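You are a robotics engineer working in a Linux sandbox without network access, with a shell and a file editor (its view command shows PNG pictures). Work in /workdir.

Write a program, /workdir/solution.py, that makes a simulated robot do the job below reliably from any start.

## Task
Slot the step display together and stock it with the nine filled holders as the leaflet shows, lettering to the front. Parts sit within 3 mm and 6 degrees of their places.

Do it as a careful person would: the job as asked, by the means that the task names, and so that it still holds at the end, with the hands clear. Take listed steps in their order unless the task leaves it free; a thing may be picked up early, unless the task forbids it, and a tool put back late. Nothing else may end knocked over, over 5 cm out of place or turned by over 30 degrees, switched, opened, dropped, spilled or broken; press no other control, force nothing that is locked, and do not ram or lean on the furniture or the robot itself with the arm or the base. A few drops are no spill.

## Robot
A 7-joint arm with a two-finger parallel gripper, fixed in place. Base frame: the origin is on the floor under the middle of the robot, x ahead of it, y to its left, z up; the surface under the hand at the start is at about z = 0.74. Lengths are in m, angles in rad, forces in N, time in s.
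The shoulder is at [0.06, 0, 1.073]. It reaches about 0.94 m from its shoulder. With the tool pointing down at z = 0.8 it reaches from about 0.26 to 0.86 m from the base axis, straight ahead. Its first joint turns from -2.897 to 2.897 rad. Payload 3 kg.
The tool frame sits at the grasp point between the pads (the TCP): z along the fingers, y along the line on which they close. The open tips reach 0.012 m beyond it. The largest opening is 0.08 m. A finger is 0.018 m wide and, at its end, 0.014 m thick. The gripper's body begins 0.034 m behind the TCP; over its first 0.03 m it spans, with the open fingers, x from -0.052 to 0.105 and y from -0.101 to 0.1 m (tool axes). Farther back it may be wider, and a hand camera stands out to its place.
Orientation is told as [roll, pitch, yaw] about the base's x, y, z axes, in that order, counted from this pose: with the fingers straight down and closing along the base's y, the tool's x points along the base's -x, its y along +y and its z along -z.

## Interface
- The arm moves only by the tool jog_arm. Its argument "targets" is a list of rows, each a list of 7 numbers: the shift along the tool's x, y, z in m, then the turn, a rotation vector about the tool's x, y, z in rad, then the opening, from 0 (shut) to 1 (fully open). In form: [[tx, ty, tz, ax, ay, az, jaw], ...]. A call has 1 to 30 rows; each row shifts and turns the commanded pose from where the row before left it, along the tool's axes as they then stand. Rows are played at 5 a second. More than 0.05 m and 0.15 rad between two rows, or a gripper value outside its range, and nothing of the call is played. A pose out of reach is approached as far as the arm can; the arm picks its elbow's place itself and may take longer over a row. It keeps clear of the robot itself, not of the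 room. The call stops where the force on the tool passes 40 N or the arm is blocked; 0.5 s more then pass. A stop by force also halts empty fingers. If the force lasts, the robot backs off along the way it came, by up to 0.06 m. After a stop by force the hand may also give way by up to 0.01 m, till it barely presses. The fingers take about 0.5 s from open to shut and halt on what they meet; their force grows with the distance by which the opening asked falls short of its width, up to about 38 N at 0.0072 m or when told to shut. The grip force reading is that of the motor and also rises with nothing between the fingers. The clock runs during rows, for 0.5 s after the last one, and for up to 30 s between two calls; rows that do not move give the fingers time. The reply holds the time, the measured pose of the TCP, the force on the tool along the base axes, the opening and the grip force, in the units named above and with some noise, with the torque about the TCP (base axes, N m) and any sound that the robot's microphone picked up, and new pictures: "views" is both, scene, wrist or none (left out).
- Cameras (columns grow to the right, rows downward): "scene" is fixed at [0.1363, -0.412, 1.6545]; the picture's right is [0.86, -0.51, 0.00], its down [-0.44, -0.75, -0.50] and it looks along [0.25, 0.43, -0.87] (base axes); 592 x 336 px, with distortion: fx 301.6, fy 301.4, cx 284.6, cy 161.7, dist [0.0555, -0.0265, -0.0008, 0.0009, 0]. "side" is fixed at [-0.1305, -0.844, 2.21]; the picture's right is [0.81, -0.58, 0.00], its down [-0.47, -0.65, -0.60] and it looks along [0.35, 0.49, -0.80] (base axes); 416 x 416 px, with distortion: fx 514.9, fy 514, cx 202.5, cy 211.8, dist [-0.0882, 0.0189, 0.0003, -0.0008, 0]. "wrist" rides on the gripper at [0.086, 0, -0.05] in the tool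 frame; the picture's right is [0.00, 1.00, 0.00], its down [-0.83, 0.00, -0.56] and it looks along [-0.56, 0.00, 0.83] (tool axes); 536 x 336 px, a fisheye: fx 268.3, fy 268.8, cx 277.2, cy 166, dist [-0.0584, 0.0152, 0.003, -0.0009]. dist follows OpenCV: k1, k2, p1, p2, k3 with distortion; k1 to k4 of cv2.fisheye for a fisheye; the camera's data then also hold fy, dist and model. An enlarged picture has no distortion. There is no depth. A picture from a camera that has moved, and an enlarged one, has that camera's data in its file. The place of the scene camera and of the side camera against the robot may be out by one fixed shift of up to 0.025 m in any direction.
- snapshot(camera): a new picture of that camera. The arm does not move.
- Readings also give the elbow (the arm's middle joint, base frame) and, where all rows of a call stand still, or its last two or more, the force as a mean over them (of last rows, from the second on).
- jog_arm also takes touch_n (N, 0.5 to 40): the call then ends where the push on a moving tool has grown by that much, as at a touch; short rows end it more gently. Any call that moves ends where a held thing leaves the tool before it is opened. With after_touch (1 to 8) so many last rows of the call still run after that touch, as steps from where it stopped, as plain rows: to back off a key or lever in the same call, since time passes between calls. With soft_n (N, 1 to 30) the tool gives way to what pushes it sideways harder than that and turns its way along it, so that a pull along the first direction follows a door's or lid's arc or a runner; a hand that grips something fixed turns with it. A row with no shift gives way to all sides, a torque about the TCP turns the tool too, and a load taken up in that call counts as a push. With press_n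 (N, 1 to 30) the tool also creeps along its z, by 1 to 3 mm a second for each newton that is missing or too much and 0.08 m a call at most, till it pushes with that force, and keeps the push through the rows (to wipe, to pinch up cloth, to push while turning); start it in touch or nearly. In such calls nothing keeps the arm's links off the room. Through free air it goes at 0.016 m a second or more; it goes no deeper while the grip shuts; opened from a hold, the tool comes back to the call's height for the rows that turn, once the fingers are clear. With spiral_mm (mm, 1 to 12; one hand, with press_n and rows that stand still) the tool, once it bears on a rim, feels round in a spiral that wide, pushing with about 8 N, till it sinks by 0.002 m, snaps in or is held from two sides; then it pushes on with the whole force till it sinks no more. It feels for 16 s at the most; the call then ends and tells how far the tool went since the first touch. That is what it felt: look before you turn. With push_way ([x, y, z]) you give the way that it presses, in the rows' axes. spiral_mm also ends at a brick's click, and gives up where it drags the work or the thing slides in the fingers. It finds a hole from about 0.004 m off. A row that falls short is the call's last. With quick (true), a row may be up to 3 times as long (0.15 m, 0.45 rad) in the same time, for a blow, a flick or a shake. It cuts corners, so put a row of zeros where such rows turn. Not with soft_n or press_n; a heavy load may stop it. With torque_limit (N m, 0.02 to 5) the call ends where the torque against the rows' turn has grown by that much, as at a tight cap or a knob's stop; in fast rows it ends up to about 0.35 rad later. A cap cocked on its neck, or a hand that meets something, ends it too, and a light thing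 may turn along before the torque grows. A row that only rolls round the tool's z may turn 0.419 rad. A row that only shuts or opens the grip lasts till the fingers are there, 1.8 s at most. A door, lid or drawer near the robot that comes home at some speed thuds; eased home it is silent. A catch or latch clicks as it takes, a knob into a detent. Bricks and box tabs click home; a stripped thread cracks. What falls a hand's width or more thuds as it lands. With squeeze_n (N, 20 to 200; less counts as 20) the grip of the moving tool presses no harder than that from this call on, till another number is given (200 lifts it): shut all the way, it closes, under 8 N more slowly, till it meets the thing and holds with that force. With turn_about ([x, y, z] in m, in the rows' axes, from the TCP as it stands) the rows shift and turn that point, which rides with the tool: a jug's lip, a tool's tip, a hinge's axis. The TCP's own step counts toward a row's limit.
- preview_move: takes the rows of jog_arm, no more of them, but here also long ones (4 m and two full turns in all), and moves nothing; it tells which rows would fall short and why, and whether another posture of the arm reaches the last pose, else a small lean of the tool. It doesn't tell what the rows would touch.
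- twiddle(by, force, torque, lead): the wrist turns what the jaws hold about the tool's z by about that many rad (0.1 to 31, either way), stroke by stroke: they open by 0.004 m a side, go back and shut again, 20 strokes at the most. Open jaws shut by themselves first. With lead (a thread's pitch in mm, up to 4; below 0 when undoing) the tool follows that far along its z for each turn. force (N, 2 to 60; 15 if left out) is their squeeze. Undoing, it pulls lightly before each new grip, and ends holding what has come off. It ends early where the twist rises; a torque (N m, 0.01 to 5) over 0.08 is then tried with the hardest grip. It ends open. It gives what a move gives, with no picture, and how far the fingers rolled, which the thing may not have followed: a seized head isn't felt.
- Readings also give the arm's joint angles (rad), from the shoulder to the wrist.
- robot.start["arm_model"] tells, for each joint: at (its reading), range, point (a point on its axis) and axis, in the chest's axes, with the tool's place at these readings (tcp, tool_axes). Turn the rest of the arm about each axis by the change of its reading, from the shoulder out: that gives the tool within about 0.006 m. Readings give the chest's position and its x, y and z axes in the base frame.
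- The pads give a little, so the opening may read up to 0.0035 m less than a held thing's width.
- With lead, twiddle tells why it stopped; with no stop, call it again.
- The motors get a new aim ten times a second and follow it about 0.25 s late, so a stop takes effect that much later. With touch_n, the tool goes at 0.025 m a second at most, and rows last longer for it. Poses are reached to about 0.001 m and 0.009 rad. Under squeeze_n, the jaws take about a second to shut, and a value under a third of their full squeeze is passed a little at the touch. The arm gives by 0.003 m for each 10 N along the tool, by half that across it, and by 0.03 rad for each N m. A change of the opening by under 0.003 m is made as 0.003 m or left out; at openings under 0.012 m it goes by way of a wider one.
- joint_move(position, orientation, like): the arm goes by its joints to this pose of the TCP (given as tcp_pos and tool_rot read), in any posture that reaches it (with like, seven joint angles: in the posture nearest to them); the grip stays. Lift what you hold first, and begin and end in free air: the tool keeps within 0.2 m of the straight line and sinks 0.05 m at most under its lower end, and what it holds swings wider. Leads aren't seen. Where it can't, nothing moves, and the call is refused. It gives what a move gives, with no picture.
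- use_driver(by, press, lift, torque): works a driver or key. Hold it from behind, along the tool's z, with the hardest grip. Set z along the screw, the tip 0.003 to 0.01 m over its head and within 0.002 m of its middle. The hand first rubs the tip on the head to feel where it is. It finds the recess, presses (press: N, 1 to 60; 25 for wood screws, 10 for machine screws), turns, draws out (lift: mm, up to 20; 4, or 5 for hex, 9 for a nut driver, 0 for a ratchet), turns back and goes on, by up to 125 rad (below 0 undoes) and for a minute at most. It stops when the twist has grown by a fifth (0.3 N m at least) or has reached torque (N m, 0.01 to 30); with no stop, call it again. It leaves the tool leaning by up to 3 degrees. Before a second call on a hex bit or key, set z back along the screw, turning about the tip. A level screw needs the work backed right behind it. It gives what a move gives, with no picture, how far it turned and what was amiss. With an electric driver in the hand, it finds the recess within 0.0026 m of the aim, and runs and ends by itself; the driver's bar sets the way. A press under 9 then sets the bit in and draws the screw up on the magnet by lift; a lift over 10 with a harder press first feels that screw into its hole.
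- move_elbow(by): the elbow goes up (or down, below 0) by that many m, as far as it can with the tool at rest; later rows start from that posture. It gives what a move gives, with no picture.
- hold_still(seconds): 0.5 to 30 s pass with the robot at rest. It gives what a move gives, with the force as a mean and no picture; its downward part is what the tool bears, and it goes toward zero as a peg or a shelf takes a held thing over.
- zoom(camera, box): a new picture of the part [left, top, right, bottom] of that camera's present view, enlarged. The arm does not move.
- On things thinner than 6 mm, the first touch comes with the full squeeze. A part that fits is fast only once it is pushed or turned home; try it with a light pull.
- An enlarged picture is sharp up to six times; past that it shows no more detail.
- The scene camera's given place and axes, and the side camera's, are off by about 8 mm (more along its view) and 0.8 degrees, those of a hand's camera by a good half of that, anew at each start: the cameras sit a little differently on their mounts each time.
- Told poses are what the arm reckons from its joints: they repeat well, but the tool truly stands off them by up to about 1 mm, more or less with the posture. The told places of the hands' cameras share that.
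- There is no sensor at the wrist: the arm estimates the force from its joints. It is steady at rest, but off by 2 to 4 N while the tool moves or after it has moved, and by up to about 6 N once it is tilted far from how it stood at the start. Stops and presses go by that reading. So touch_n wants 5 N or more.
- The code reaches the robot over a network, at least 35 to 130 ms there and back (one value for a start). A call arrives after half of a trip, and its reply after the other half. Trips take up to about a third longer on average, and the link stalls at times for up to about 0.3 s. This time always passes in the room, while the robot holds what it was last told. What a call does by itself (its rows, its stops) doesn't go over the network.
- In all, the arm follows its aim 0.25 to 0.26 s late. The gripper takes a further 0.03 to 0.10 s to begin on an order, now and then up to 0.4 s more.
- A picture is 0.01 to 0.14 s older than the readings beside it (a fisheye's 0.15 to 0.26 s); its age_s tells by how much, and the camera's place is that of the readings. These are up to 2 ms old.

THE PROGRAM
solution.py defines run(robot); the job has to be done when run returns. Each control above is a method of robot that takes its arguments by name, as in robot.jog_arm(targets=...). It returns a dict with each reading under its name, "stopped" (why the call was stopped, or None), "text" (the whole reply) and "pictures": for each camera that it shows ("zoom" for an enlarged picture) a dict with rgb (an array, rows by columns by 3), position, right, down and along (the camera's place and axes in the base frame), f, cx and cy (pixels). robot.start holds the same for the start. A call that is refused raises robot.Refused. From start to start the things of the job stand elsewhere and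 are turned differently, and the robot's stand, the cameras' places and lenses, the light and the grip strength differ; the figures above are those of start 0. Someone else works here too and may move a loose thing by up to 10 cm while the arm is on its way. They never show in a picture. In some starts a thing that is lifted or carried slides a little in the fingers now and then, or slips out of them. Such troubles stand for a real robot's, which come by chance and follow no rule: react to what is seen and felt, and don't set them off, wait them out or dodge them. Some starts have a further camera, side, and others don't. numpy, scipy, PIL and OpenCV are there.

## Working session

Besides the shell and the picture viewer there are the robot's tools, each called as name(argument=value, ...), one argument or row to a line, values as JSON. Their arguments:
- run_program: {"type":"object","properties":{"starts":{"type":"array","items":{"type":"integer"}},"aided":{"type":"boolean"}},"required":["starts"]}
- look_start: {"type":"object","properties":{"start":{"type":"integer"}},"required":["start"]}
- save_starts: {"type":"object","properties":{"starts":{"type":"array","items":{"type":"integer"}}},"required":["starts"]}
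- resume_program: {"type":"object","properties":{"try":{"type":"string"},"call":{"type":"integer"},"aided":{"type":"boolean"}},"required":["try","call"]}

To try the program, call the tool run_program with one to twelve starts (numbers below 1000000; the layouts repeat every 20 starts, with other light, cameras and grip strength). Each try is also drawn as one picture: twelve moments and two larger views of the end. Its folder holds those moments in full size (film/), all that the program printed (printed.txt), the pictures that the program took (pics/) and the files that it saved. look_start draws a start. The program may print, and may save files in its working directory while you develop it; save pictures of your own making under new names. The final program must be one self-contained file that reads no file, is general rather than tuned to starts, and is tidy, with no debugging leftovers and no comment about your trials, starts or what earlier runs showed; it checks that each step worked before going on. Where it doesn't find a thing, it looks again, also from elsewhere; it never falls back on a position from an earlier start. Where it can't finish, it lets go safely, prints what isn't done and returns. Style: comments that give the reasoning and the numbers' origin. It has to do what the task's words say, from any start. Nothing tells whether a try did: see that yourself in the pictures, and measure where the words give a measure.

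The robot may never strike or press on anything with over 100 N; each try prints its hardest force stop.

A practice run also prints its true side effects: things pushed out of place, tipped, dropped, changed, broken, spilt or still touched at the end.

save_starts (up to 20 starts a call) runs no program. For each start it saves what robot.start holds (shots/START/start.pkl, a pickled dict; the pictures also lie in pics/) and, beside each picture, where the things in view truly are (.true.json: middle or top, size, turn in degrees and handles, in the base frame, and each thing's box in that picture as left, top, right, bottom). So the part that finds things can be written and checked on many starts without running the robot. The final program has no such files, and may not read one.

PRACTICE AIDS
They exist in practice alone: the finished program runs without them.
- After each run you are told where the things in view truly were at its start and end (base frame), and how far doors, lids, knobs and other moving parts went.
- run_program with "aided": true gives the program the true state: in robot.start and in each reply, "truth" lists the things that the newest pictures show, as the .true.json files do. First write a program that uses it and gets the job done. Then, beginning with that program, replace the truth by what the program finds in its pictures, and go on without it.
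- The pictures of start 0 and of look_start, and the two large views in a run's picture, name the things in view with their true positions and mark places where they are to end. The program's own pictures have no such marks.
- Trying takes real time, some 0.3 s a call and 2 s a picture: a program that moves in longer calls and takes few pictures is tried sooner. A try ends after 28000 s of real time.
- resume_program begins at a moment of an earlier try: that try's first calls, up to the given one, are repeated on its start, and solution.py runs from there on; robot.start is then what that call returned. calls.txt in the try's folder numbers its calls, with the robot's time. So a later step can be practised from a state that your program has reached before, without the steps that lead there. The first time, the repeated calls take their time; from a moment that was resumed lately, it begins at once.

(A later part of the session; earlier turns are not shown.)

```bash
cd /workdir && cat src/c_camera.py src/d_vision.py
```

```text
# ---------------------------------------------------------------- pictures


class Picture:
    """A picture with its lens. error is the camera's true pose in its told one."""

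    def __init__(self, shot, error, tool=None, gap=0.0):
        self.rgb = np.ascontiguousarray(shot["rgb"])
        self.told = np.eye(4)
        axes = np.array([shot["right"], shot["down"], shot["along"]]).T
        self.told[:3, :3] = Rotation.from_matrix(axes).as_matrix()
        self.told[:3, 3] = 1000 * np.array(shot["position"])
        self.focal = np.array([shot["f"], shot.get("fy", shot["f"])])
        self.middle = np.array([shot["cx"], shot["cy"]])
        self.model, self.dist = shot.get("model"), shot.get("dist")
        self.error, self.tool, self.gap = error, tool, gap

    @property
    def pose(self):
        return self.told @ self.error

    @property
    def edge_noise(self):
        """The slope (levels per px) that grain alone rarely reaches."""
        green = self.rgb[::4, :, 1].astype(float)
        return 1.0 + 0.9 * np.minimum(abs(green[:, 2:] - green[:, :-2]), 6).mean()

    def project(self, points, camera=None):
        local = transform(inverse(self.pose if camera is None else camera), points)
        flat = local[..., :2] / np.maximum(local[..., 2:], 1.0)
        if self.model == "fisheye":
            radius = np.maximum(norm(flat), 1e-9)[..., None]
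            angle = np.arctan(radius)
            flat = flat / radius * angle * np.polyval([*self.dist[::-1], 1], angle ** 2)
        elif self.model:
            # The polynomial only holds inside the field of view.
            square = np.minimum(norm(flat) ** 2, 1.5)[..., None]
            flat = flat * (1 + self.dist[0] * square + self.dist[1] * square ** 2)
        return flat * self.focal + self.middle

    def contains(self, pixels, margin=3):
        size = np.array(self.rgb.shape[1::-1])
        return ((pixels >= margin) & (pixels <= size - 1 - margin)).all(axis=-1)

    def colours(self, pixels):
        """Interpolated colours at a table (rows x columns x 2) of pixels."""
        return cv2.remap(self.rgb.astype(np.float32), pixels.astype(np.float32), None,
                         cv2.INTER_LINEAR, borderMode=cv2.BORDER_REPLICATE)


# ------------------------------------------------------------------ vision


def hidden(eye, points, frame, boxes):
    """Which points one of the boxes, given in that frame, hides from the eye."""
    back = inverse(frame)
    eye = transform(back, eye)
    rays = transform(back, points) - eye
    rays = np.where(abs(rays) < 1e-9, 1e-9, rays)[:, None]
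    first, second = (boxes[:, 0] + 0.01 - eye) / rays, (boxes[:, 1] - 0.01 - eye) / rays
    enter, leave = np.minimum(first, second).max(axis=2), np.maximum(first, second).min(axis=2)
    return ((enter < leave) & (enter < 1) & (leave > 0)).any(axis=1)


def visible(picture, points, part, others):
    """Which points of a part show. What hides them is taken a little larger."""
    seen = picture.contains(picture.project(points))
    solids = [(other.pose, other.shape.boxes + [[-0.6], [0.6]]) for other in others if other is not part]
    for frame, boxes in [(part.pose, part.shape.boxes), (picture.tool, hand_boxes(picture.gap)), *solids]:
        seen[seen] = ~hidden(picture.pose[:3, 3], points[seen], frame, boxes)
    return seen


def visible_edges(picture, part, others):
    """A part's edge points in view, their normals in the picture, and px per mm."""
    points = transform(part.pose, part.shape.points)
    # An edge seen only along a grazed face blurs into the one before it.
    to_eye = transform(inverse(part.pose), picture.pose[:3, 3]) - part.shape.points
    grazed = (to_eye * part.shape.outward).max(axis=1) < 0.07 * norm(to_eye) ** 2 / picture.focal[0]
    seen = visible(picture, points, part, others) & ~(grazed & part.shape.outward.any(axis=1))
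    ahead = transform(part.pose, part.shape.points + 0.5 * part.shape.tangents)
    points, along = points[seen], picture.project(ahead[seen]) - picture.project(points[seen])
    scale = picture.focal[0] / transform(inverse(picture.pose), points)[:, 2]
    side_on = norm(along) > 0.12 * scale
    normals = along[:, ::-1] * (-1, 1) / np.maximum(norm(along), 1e-9)[:, None]
    return points[side_on], normals[side_on], scale[side_on]


def slopes(image):
    return [cv2.Sobel(image, cv2.CV_32F, *order, scale=1 / 8) for order in ((1, 0), (0, 1))]


def edge_field(picture, cell):
    """Edge directions as doubled angles, of length 1 where clear, cell px to a cell."""
    image = cv2.GaussianBlur(picture.rgb.astype(np.float32), None, max(0.35 * cell, 0.8))
    dx, dy = slopes(np.log(image + 25))
    strength = (dx ** 2 + dy ** 2).sum(axis=2, keepdims=True)
    field = np.dstack([(dx ** 2 - dy ** 2).sum(axis=2), 2 * (dx * dy).sum(axis=2)])
    field /= strength + 12 * np.median(strength) + 1e-7
    return cv2.GaussianBlur(field, None, 0.4 * cell)


def likely_poses(part, pictures, others, pivot, span, count=3):
    """The best poses on a grid of shifts and turns (up to span) about the pivot."""
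    radius = norm(part.corners - pivot[:3, 3]).max() * 0.7
    reach = np.array(span) * ([1] * 3 + [radius] * 3)
    # About 5000 poses, but no finer than the refinement's own reach.
    step = max((np.prod(2 * reach[reach > 0]) / 5000) ** (1 / (reach > 0).sum()), 0.8)
    axes = [np.linspace(-end, end, 2 * int(np.ceil(mm / step)) + 1) for end, mm in zip(span, reach)]
    grid = np.stack(np.meshgrid(*axes, indexing="ij"), axis=-1)
    steps = grid.reshape(-1, 6)
    turns = Rotation.from_rotvec(steps[:, 3:]).as_matrix().transpose(0, 2, 1)
    score = np.zeros(len(steps))
    for picture in pictures:
        points, normals, scale = visible_edges(picture, part, others)
        if len(points) < 8:
            continue
        thin = len(points) // 200 + 1
        moved = transform(inverse(pivot), points[::thin]) @ turns + steps[:, None, :3]
        pixels = picture.project(moved, inverse(pivot) @ picture.pose).astype(np.float32)
        field = cv2.remap(edge_field(picture, step * np.median(scale)), pixels, None, cv2.INTER_LINEAR)
        nx, ny = normals[::thin].T
        score += thin * (field[..., 0] @ (nx ** 2 - ny ** 2) + field[..., 1] @ (2 * nx * ny))
    table = score.reshape(grid.shape[:-1]).squeeze()
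    peaks = np.flatnonzero((table == maximum_filter(table, 3)) & (table > 0))
    return [nudged(pivot, steps[index]) @ inverse(pivot) @ part.pose
            for index in peaks[np.argsort(-score[peaks])[:count]]]


def edge_crossings(picture, pixels, normals, reach):
    """Where edges cross the normals (px, to a fraction), and their strength over noise."""
    offsets = np.arange(-np.ceil(reach) - 3, np.ceil(reach) + 3.1, 0.5)
    line = pixels[:, None] + offsets[:, None] * normals[:, None]
    along = normals[:, None, ::-1] * (-1, 1)
    profile = np.mean([picture.colours(line + shift * along) for shift in (-2, -1, 0, 1, 2)], axis=0)
    # In gamma-coded levels, blur makes bright things look wider than they are.
    slope = 2 * norm(gaussian_filter1d(profile ** 1.5, 1.5, axis=1, order=1))
    gain = 1.5 * np.sqrt(gaussian_filter1d(profile.mean(axis=2), 1.5, axis=1)[:, 1:-1] + 1)
    before, here, after = slope[:, :-2], slope[:, 1:-1], slope[:, 2:]
    peak = (here > before) & (here >= after)
    fraction = 0.25 * (before - after) / np.minimum(before - 2 * here + after, -1e-6)
    return offsets[1:-1] + fraction * peak, peak * here / gain / picture.edge_noise


def refine(part, pictures, others, pivot, expected, spread):
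    """Fit a part's pose to the edges in the pictures.

    spread tells how far it may well be from the expected pose, along and
    about the pivot's axes. Each model point is drawn to the edges near it,
    within a window that narrows; support is the share that ends on one.
    """
    probes = [pose(shift) for shift in 0.05 * np.eye(3)]
    probes += [pose(turn=turn) for turn in 0.0005 * np.eye(3)]
    sizes = np.repeat([0.05, 0.0005], 3)
    prior = np.diag(1 / np.square(spread))
    for windows in ((1.0, 0.7, 0.5, 0.4), (0.4, 0.3, 0.2, 0.2, 0.2)):
        so_far = difference(pivot, part.pose @ inverse(expected) @ pivot)
        views = []
        for picture in pictures:
            points, normals, scale = visible_edges(picture, part, others)
            if len(points) < 4:
                continue
            pixels = picture.project(points)
            moves = [picture.project(transform(pivot @ probe @ inverse(pivot), points)) - pixels
                     for probe in probes]
            jacobian = (np.array(moves) * normals).sum(axis=2).T / sizes
            reach = min(3 * windows[0] * scale.max(), 40)
            views.append((jacobian, scale, *edge_crossings(picture, pixels, normals, reach)))
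        step, part.support = np.zeros(6), 0.0
        if not views:
            return part
        for window in windows:
            matrix, vector, shares = prior.copy(), -prior @ so_far, []
            for jacobian, scale, offsets, strength in views:
                width = np.hypot(window * scale, 0.55)
                near = np.exp(-0.5 * ((offsets - (jacobian @ step)[:, None]) / width[:, None]) ** 2)
                pull = near * strength ** 2 + 1e-12
                target = (pull * offsets).sum(axis=1) / pull.sum(axis=1)
                shares.append((near * strength ** 4 / (1 + strength ** 4)).max(axis=1))
                # Neighbouring points share their errors, so each counts for little.
                weight = shares[-1] / (2 * width) ** 2
                matrix += jacobian.T * weight @ jacobian
                vector += jacobian.T * weight @ target
            step = np.linalg.solve(matrix, vector)
        part.pose = nudged(pivot, step) @ inverse(pivot) @ part.pose
        shares = np.concatenate(shares)
        part.support = shares.sum() / (len(shares) + 10)
    return part


def locate(part, pictures, others, span, spread, pivot=None):
    """A copy of the part where the pictures show it, near where it is thought to be."""
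    pivot = pose(part.middle, (0, 0, heading(part.pose))) if pivot is None else pivot
    others = [other for other in others if other is not part]
    fits = [refine(Part(part.shape, start), pictures, others, pivot, part.pose, spread)
            for start in [part.pose, *likely_poses(part, pictures, others, pivot, span)]]
    return max(fits, key=lambda fit: fit.support + 0.03 * (fit is fits[0]))


class Plan:
    """Views from above of a rectangle on the table, made from several pictures."""

    def __init__(self, pictures, frame, size, cell):
        self.pictures, self.frame, self.cell = pictures, at_height(frame, 0), cell
        self.x, self.y = (np.arange(-side / 2, side / 2, cell) for side in size)
        self.rises = {}

    def layers(self, z):
        """Each picture laid on the plane at height z, and where it covers that."""
        grid = np.stack(np.meshgrid(self.x, self.y, [z]), axis=-1)[:, :, 0]
        points = transform(self.frame, grid)
        for picture in self.pictures:
            pixels = picture.project(points)
            yield picture.colours(pixels), picture.contains(pixels)

    def rise(self, z):
        """The way in which red rises: top faces are redder than sides and mat.

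        Edges that do lie at this height fall together in all pictures.
        """
        if z not in self.rises:
            total, views = 0.0, 0.5
            for colours, covered in self.layers(z):
                red = cv2.GaussianBlur(np.log(colours[..., 0] + 20), None, 0.6)
                slope = np.array(slopes(red))
                total = total + covered * slope / np.sqrt((slope ** 2).sum(axis=0) + 0.06 ** 2)
                views = views + covered
            self.rises[z] = np.pad(total / views, ((0, 0), (90, 90), (90, 90))).astype(np.float32)
        return self.rises[z]

    def matches(self, shape, resting):
        """Poses where the shape's top edges fit, lying as in resting; best first."""
        points, outward = transform(resting, shape.points), shape.outward @ resting[:3, :3].T
        clear = ~hidden(np.array([0, 0, 1e6]), points + (0, 0, 0.1) - 0.1 * outward * (1, 1, 0),
                        resting, shape.boxes)
        top = np.flatnonzero((outward[:, 2] > 0.5) & clear)
        top = top[::len(top) // 120 + 1]
        period = np.pi if shape.symmetric and resting[2, 2] ** 2 > 0.5 else 2 * np.pi
        rows, columns, found = len(self.y), len(self.x), []
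        for yaw in np.arange(0, period, 1.3 * self.cell / norm(points[top, :2]).max()):
            turn, score = pose(turn=(0, 0, yaw)), np.zeros((rows, columns), np.float32)
            for (x, y, z), out in zip(transform(turn, points[top]), transform(turn, outward[top])):
                row, column = 90 + round(y / self.cell), 90 + round(x / self.cell)
                window = self.rise(round(z))[:, row:row + rows, column:column + columns]
                for axis in range(2):
                    cv2.scaleAdd(window[axis], -out[axis] / len(top), score, score)
            peaks = np.argwhere((score == cv2.dilate(score, np.ones((7, 7)))) & (score > 0.15))
            found += [Part(shape, self.frame @ pose((self.x[c], self.y[r], 0)) @ turn @ resting, score[r, c])
                      for r, c in peaks[np.argsort(-score[tuple(peaks.T)])[:40]]]
        return sorted(found, key=lambda match: -match.support)


def distinct(matches, distance):
    """Those matches that differ by more than the distance from all before them."""
    earlier = []
    for match in matches:
        corners = match.corners
        if all(norm(corners - other).max() > distance for other in earlier):
            earlier.append(corners)
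            yield match


def overlapping(first, second, margin=-1.0):
    """Whether two parts' footprints come within the margin of each other."""
    (middle, sides, angle), other = (cv2.minAreaRect(part.corners[:, :2].astype(np.float32))
                                     for part in (first, second))
    grown = (middle, tuple(side + 2 * margin for side in sides), angle)
    return cv2.rotatedRectangleIntersection(grown, other)[0] != cv2.INTERSECT_NONE


def tints(part, patches, pictures, others):
    """Log red/green and blue/green on flat boxes of a part, wherever they are in view."""
    spots = np.vstack([list(itertools.product(*(np.unique(np.linspace(*ends, 7)[1:-1]) for ends in patch.T)))
                       for patch in patches])
    points = transform(part.pose, spots)
    colours = [picture.colours(picture.project(points)[None])[0][visible(picture, points, part, others)]
               for picture in pictures]
    logs = np.log(np.vstack(colours) + 8)
    return logs[:, [0, 2]] - logs[:, [1]]


# Tints of the card and its three prints, averaged over lights and cameras.
WHITE = np.array([0.0, -0.04])
INKS = {"yellow": np.array([0.08, -0.47]), "blue": np.array([-0.14, 0.09]), "pink": np.array([0.21, -0.01])}


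def read_holder(holder, pictures, others):
    """A holder's colour, and how well (-1 to 1) a printed front and a white back fit."""
    printed = tints(holder, HOLDER_PRINTS, pictures, others) - WHITE
    inks = {name: ink - WHITE for name, ink in INKS.items()}
    colour = max(inks, key=lambda name: (np.maximum(printed @ inks[name] / norm(inks[name]), 0) ** 2).sum())
    front, back = (np.clip((tints(holder, patches, pictures, others) - WHITE) @ inks[colour]
                           / norm(inks[colour]) ** 2, 0, 1) * 2 - 1
                   for patches in (HOLDER_PRINTS[1:], HOLDER_BACK))
    return colour, (front.sum() - back.sum()) / (len(front) + len(back) + 10)


def standing(shape, floor):
    return pose((0, 0, floor - shape.corners[:, 2].min()))


def calibrate(base, pictures, error):
    """Find the hand camera's true mount and the base's pose from views all round it.

    The base is fitted in each view alone; then one mount and one level base
    are sought that put its corners where those fits saw them.
    """
    fits = [locate(base, [picture], [], (16, 16, 14, 0, 0, 0.03), (20, 20, 20, 0.03, 0.03, 0.05))
            for picture in pictures]
    fits = [locate(fit, [picture], [], (3, 3, 6, 0, 0, 0), (20, 20, 20, 0.03, 0.03, 0.05))
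            for fit, picture in zip(fits, pictures)]
    top = BASE.corners[BASE.corners[:, 2] == 0]
    seen = [(picture, picture.project(transform(fit.pose, top)))
            for fit, picture in zip(fits, pictures) if fit.support > 0.45]
    if len(seen) < 4:
        return False

    def misses(values):
        corners = transform(base.pose @ pose(values[6:9], (0, 0, values[9])), top)
        return np.ravel([picture.project(corners, nudged(picture.told, values[:6])) - pixels
                         for picture, pixels in seen])

    found = least_squares(misses, np.zeros(10), loss="soft_l1", f_scale=0.5, x_scale="jac")
    error[:] = nudged(np.eye(4), found.x[:6])
    base.pose = base.pose @ pose(found.x[6:9], (0, 0, found.x[9]))
    note("calib", [f.support for f in fits], found.x[:6] * [1, 1, 1, 1e3, 1e3, 1e3], np.median(abs(found.fun)), abs(found.fun).max())  #D
    return np.median(abs(found.fun)) < 0.6


def find_mat(pictures):
    """The frame of the teal cutting mat (x away from the robot), or None."""
    plan = Plan(pictures, np.eye(4), (2200, 2200), 8.0)
    teal = False
    for colours, covered in plan.layers(MAT_Z):
        red, green, blue = np.moveaxis(colours + 4, -1, 0)
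        teal = teal | covered & (green > 1.22 * red) & (blue > 1.18 * red) & (blue < 1.35 * green)
    teal = cv2.morphologyEx(teal.astype(np.uint8), cv2.MORPH_OPEN, np.ones((2, 2)))
    # The parts on it cut the mat into strips.
    count, labels = cv2.connectedComponents(cv2.dilate(teal, np.ones((15, 15))))
    areas = np.bincount(labels[teal > 0], minlength=count)
    if areas.max() * plan.cell ** 2 < 0.08 * np.prod(MAT_SIZE):
        return None
    rows, columns = np.nonzero((labels == areas.argmax()) & (teal > 0))
    middle, sides, degrees = cv2.minAreaRect(np.c_[plan.x[columns], plan.y[rows]].astype(np.float32))
    yaw = np.radians(degrees + 90 * (sides[0] > sides[1]))
    yaw += np.pi * (np.cos(yaw - np.arctan2(middle[1], middle[0])) < 0)
    note("mat", sorted(sides), areas.max() * plan.cell ** 2 / np.prod(MAT_SIZE))  #D
    return pose((*middle, MAT_Z), (0, 0, yaw))
```

```bash
cd /workdir && cat src/f_bench.py dev/log.py dev/mk.sh dev/rep.py dev/lg
```

```text
# ------------------------------------------------------------------- bench

HALF_TURN = pose(turn=(0, 0, np.pi))
KIT = {SHELF: 3, RAIL: 3, HOLDER: 9, PANEL: 2}     # the easiest to spot first
# From close by, a true fit has a support of 0.65 or more, and a chance one
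# 0.5 at the most. From far off, thin edges blur and a true fit may have less.
SEEN, GLIMPSED = 0.56, 0.44
RESTING = (5, 5, 0.5, 0.004, 0.004, 0.1)     # spread of a part that stands level
TOUCH_N = 7.0           # the force reading wanders by up to 4 N


def ring(middle, radius):
    angles = np.arange(12) * np.pi / 6
    return middle + radius * np.c_[np.cos(angles), np.sin(angles), 0 * angles]


def best(fits):
    return max(fits, key=lambda fit: fit.support)


def hand_fits(tool, opening, parts, margin=4.0):
    """Whether the hand keeps clear of the parts."""
    boxes = np.array([*hand_boxes(opening), *BEHIND_LENS])
    edges = transform(tool, outline(boxes))
    return not any(inside(transform(inverse(part.pose), edges), part.shape.boxes, margin).any()
                   or inside(transform(inverse(tool) @ part.pose, outline(part.shape.boxes)), boxes, margin).any()
                   for part in parts if norm(part.middle - tool[:3, 3]) < 280)


class Bench:
    """What is on the mat, and how to look at it and move over it."""

    def __init__(self, robot):
        self.robot, self.arm = robot, Arm(robot)
        self.mat, self.base, self.parts = None, None, []
        self.held, self.grip = None, None       # a part, and its pose in the tool frame

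    @property
    def floor(self):
        return self.base.pose[2, 3] - BASE_THICKNESS if self.base else MAT_Z

    @property
    def seated(self):
        return [part for part in self.parts if part.seat]

    @property
    def loose(self):
        return [part for part in self.parts if not part.seat and part is not self.base]

    def without(self, *parts):
        return [other for other in self.parts if other not in parts]

    def clear_height(self, tool, margin=20.0):
        """The lowest TCP height at which hand and load pass over all that is there."""
        points = outline([*hand_boxes(max(self.arm.opening, self.arm.gap)), *BEHIND_LENS])
        if self.held:
            points = np.vstack([points, transform(self.grip, self.held.shape.points[::3])])
        points = transform(tool, points)
        lack = self.floor - points[:, 2].min()
        for part in self.without(self.held):
            hull = cv2.convexHull(part.corners[:, :2].astype(np.float32))
            near = points[norm(points[:, :2] - part.middle[:2]) < 150 + margin]
            over = [z for x, y, z in near if cv2.pointPolygonTest(hull, (x, y), True) > -margin]
            lack = max(lack, part.corners[:, 2].max() - min(over, default=np.inf))
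        return tool[2, 3] + lack + margin

    def travel(self, goal):
        """Up, across and down as far as is clear, pausing at the corners so that they aren't cut."""
        start, goal = self.arm.tool, at_height(goal, max(goal[2, 3], self.clear_height(goal)))
        limit = max(stretch(start), stretch(goal), EASY_STRETCH)
        height = max(self.clear_height(drawn_in(tool, limit)) for tool in [start, *between(start, goal, 20)])
        up, over = (at_height(tool, max(height, tool[2, 3])) for tool in (start, goal))
        limit = max(stretch(up), stretch(over), EASY_STRETCH)
        self.arm.go(up, up, *(drawn_in(tool, limit) for tool in between(up, over, 36)), over, goal)

    def lower(self, goal):
        """Down among the parts, slowly enough to stop at a touch."""
        if self.arm.go(goal, step=5, touch_n=TOUCH_N):
            raise Setback("something is in the way")

    def view(self, target, radius, distance, yaw, pitch):
        tool = viewpoint(target, distance, yaw, pitch)
        if tool is not None:
            self.travel(tool)
        return self.arm.look(ring(target, radius))

    def find_mat(self):
        """Roughly from the first pictures or from a sweep, then from right above it."""
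        mat = find_mat([Picture(shot, np.eye(4)) for shot in self.robot.start["pictures"].values()])
        sweep = [SHOULDER * (1, 1, 0) + (480 * np.cos(angle), 480 * np.sin(angle), MAT_Z)
                 for angle in (0.4, -0.5, 1.3, -1.4, 2.2, -2.2)]
        while mat is not None or sweep:
            target = sweep.pop(0) if mat is None else mat[:3, 3]
            self.travel(viewpoint(target, 470, bearing(target) if mat is None else heading(mat), 0.35))
            guess, mat = mat, find_mat([self.arm.glance()])
            if guess is not None and mat is not None:
                self.mat = mat
                return
        raise Setback("the mat with the parts isn't in sight")

    def overview(self, retry):
        """Steep and slanting pictures of the whole mat; on a retry, from other places."""
        rows, distance = ((240, 0, -240), 430) if retry < 2 else ((300, 100, -100, -300), 350)
        yaw = heading(self.mat) + (0, 0.3, -0.3)[retry % 3]
        return [self.view(transform(self.mat, (0, y, 10)), 210, distance, yaw, pitch)
                for index, y in enumerate(rows) for pitch in (0.0, 0.5)[::(-1) ** index]]

    def find_base(self, pictures):
        """Find the bare base and calibrate the hand camera on it."""
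        fits = []
        for picture in pictures:
            matches = Plan([picture], self.mat, MAT_SIZE, 4.0).matches(BASE, standing(BASE, MAT_Z))
            fits += [locate(match, [picture], [], (8, 8, 14, 0, 0, 0.03), (20, 20, 20, 0.01, 0.01, 0.05))
                     for match in itertools.islice(distinct(matches, 20), 3) if match.support > 0.28]
        if not fits:
            raise Setback("the base isn't in sight")
        found = best(fits).pose
        yaw = heading(found) + np.pi * (found[:3, 0] @ self.mat[:3, 0] < 0)
        base = Part(BASE, pose(found[:3, 3], (0, 0, yaw)))
        middle = base.pose[:3, 3]
        # Opposite yaws reveal the camera's shift, differing distances its tilt.
        views = [self.view(middle, 135, distance, bearing(middle) + yaw, pitch)
                 for yaw, pitch, distance in ((-1.57, 0, 360), (-1.57, 0.55, 300), (0, 0, 240),
                                              (1.57, 0.55, 300), (1.57, 0, 360), (3.1, 0.4, 330))]
        if not calibrate(base, views, self.arm.camera_error):
            raise Setback("the base isn't seen clearly")
        self.base, self.parts = base, [base]

    def fit_display(self, members, pictures, span, spread, pivot=None):
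        """The base's pose as these members of the display show it."""
        whole = joined([(part.shape, part.seat.pose[:3, 3] if part.seat else np.zeros(3)) for part in members])
        return locate(Part(whole, self.base.pose), pictures, self.without(*members), span, spread, pivot)

    def follow_display(self, pictures):
        """The base lies loose on the mat: see whether it has been moved, and where to."""
        members = [self.base] + [part for part in self.seated if part.shape in (PANEL, SHELF)]
        before = copy.copy(self.base)
        for reach in (8, 110, 20, 8):
            found = self.fit_display(members, pictures, (reach, reach, 0, 0, 0, reach / 200), RESTING)
            self.base.pose = pose((*found.pose[:2, 3], before.pose[2, 3]), (0, 0, heading(found.pose)))
            note("  display", reach, found.support, difference(before.pose, found.pose) * U)  #D
            if reach == 8 and found.support > GLIMPSED:
                break
        # A small change may as well be the arm's own error in this posture.
        if found.support < GLIMPSED or norm(self.base.corners - before.corners).max() < 2:
            self.base.pose = before.pose
        for part in self.seated:
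            part.pose = self.base.pose @ part.seat.pose
        return found.support > GLIMPSED

    def identify(self, match, pictures):
        """Fit a match in full, the right way round, and name its colour."""
        def fit(start):
            return locate(Part(match.shape, start), pictures, self.parts, (3, 3, 0, 0, 0, 0.04), RESTING)

        if match.shape is HOLDER:
            ways = [fit(match.pose), fit(match.pose @ HALF_TURN)]
            for way in ways:
                way.colour, agreement = read_holder(way, pictures, self.parts)
                way.support += 0.15 * (agreement - 0.5)
            return best(ways)
        backwards = match.shape.symmetric and match.pose[:3, 0] @ self.base.pose[:3, 0] < 0
        part = fit(match.pose @ HALF_TURN if backwards else match.pose)
        part.colour = "plain"
        if part.shape is RAIL and tints(part, [RAIL_TOP], pictures, self.parts)[:, 0].sum() < 0:
            part.colour = "green"
        return part

    def survey(self, pictures):
        """Find all the loose parts afresh: first those that are plain to see, then the rest."""
        self.parts = self.without(*self.loose)
        plan = Plan(pictures, self.mat, np.add(MAT_SIZE, 160), 2.0)
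        doubtful = []
        for shape in KIT:
            if not self.missing(shape):
                continue
            # The shelves come laid on battens.
            matches = plan.matches(shape, standing(shape, self.floor + 8 * (shape is SHELF)))
            for match in itertools.islice(distinct(filter(self.vacant, matches), 8), self.missing(shape) + 12):
                part = self.identify(match, pictures)
                note("  found", shape.name, part.colour, match.support, part.support, difference(self.base.pose, part.pose))  #D
                (self.parts if part.support > SEEN else doubtful).append(part)
                if not self.missing(shape):
                    break
        for part in sorted(doubtful, key=lambda part: -part.support):
            if part.support > GLIMPSED and self.missing(part.shape) and self.vacant(part):
                self.parts.append(part)

    def missing(self, shape):
        return KIT[shape] - sum(part.shape is shape for part in self.parts)

    def vacant(self, match):
        return not any(overlapping(match, part) for part in self.parts)

    def face_lettering_forward(self, board):
        """Turn the name board's frame so that its front is the lettered face."""
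        spots = np.stack(np.meshgrid([-2.0], np.arange(-80, 80, 0.5), np.arange(-20, -5, 1.0)), axis=-1)[:, 0]
        faces = []
        for way in (board.pose, board.pose @ HALF_TURN):
            picture = self.view(board.middle, 80, 160, heading(way), -0.15)
            red = np.log(picture.colours(picture.project(transform(way, spots)))[..., 0] + 10)
            # Letters make the face alternate from light to dark along its length.
            contrast = (gaussian_filter1d(red, 1, axis=0) - gaussian_filter1d(red, 12, axis=0)).std()
            faces.append(Part(RAIL, way, contrast))
            note(" lettering", contrast)  #D
            if contrast > 0.13:     # about 0.18 with letters, 0.05 without
                break
        board.pose = best(faces).pose




# ---- dev logging
import pickle as _pk, time as _tm, traceback as _tb
U = np.array([1, 1, 1, 1e3, 1e3, 1e3]); _LOG = []; _PICS = []; _FITS = []; _N = [0]
def _f(x):
    if isinstance(x, (float, np.floating)): return '%.2f' % x
    if isinstance(x, (list, tuple, np.ndarray)): return '[' + ' '.join(_f(v) for v in x) + ']'
    return str(x)
def note(*a):
    with open('log.txt', 'a') as f: f.write('c%d p%d f%d ' % (_N[0], len(_PICS) - 1, len(_FITS) - 1) + ' '.join(map(_f, a)) + '\n')
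_pic = Arm.picture
def _picture(self, shot):
    p = _pic(self, shot); p.index = len(_PICS); d = dict(p.__dict__)
    d['parts'] = [(o.shape.name, o.pose.copy(), o.colour, o.seat.name if o.seat else None) for o in _JOB[0].parts] if _JOB else []; d['mat'] = _JOB[0].mat if _JOB else None
    d['rgb'] = cv2.imencode('.png', p.rgb)[1].tobytes(); _PICS.append(d); return p
Arm.picture = _picture
_loc = locate
def locate(part, pictures, others, span, spread, pivot=None):
    r = _loc(part, pictures, others, span, spread, pivot)
    _FITS.append(dict(shape=part.shape.name, custom=None if part.shape in (BASE, RAIL, SHELF, PANEL, HOLDER) else dict(part.shape.__dict__), start=part.pose.copy(), pics=[p.index for p in pictures], others=[(o.shape.name, o.pose.copy()) for o in others if o is not part],
                      span=span, spread=spread, pivot=pivot, pose=r.pose.copy(), support=r.support))
    return r
class _Robot:
    def __init__(s, r): s.r = r; s.start = r.start; s.Refused = r.Refused
    def __getattr__(s, n):
        def call(**k):
            _N[0] += 1; t = _tm.time(); o = getattr(s.r, n)(**k); _T[n] = _T.get(n, 0) + _tm.time() - t
            extra = {e: str(o[e])[:110] for e in set(o) - set(s.start) if not any(w in e for w in ('mean force', 'taken', 'joints allow', 'times; it', 'stopped in', 'stops so far'))}
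            if extra: note('!!', extra)
            if o.get('sound') or (o.get('stopped') and 'as much as was asked' not in str(o['stopped'])): note('!!', n, str(o.get('stopped'))[:130])
            if o.get('truth'): _TRUTH.append((len(_PICS), o['truth']))
            return o
        return call
_JOB = []; _ji = Job.__init__
def _init(self, robot): _ji(self, robot); _JOB.append(self)
Job.__init__ = _init
_TRUTH = []; _T = {}; _KEYS = set()
_run = run
def run(robot):
    t = _tm.time()
    try: _run(_Robot(robot))
    except Exception: note(_tb.format_exc()); print(_tb.format_exc()[-600:])
    note('real time', _tm.time() - t, _T)
    _pk.dump((_PICS, _FITS, _TRUTH), open('log.pkl', 'wb'))
#!/bin/bash
# usage: mk.sh [dev suffix files]
cd /workdir; cat src/*.py "$@" > solution.py; python3 -m py_compile solution.py
from data import *
SH={s.name:s for s in (BASE,RAIL,SHELF,PANEL,HOLDER)}
def shp(f):
    if not f.get('custom'): return SH[f['shape']]
    s=Shape.__new__(Shape); s.__dict__.update(f['custom']); return s
class Run:
    def __init__(s,d):
        d=glob.glob(f'/workdir/runs/{d}')[0]; s.P,s.F,s.T=pickle.load(open(d+'/log.pkl','rb'))[:3]
    def pic(s,i): return mkpic(s.P[i])
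    def fit(s,i):
        f=s.F[i]; return Part(shp(f),f['start']),[s.pic(k) for k in f['pics']],[Part(SH[n],p) for n,p in f['others']],f['span'],f['spread'],f['pivot']
    def show(s,*fs,sc=2,k=0):
        parts=[Part(shp(s.F[i]),s.F[i]['pose']) for i in fs]; _,pics,others,*_=s.fit(fs[0])
        others=[o for o in others if not any(o.shape is p.shape and norm(o.middle-p.middle)<10 for p in parts)]
        return draw(pics[k],parts,others,sc=sc)
    def raw(s,i): return (255*(s.pic(i).rgb[::-1,::-1]/255.)**.7).astype(np.uint8)
#!/bin/bash
# lg RUN pattern n
grep -v " align\| found\|unsettled" /workdir/runs/$1/log.txt | sed -n "/$2/,\$p" | cut -c1-${4:-150} | head -${3:-20}
```

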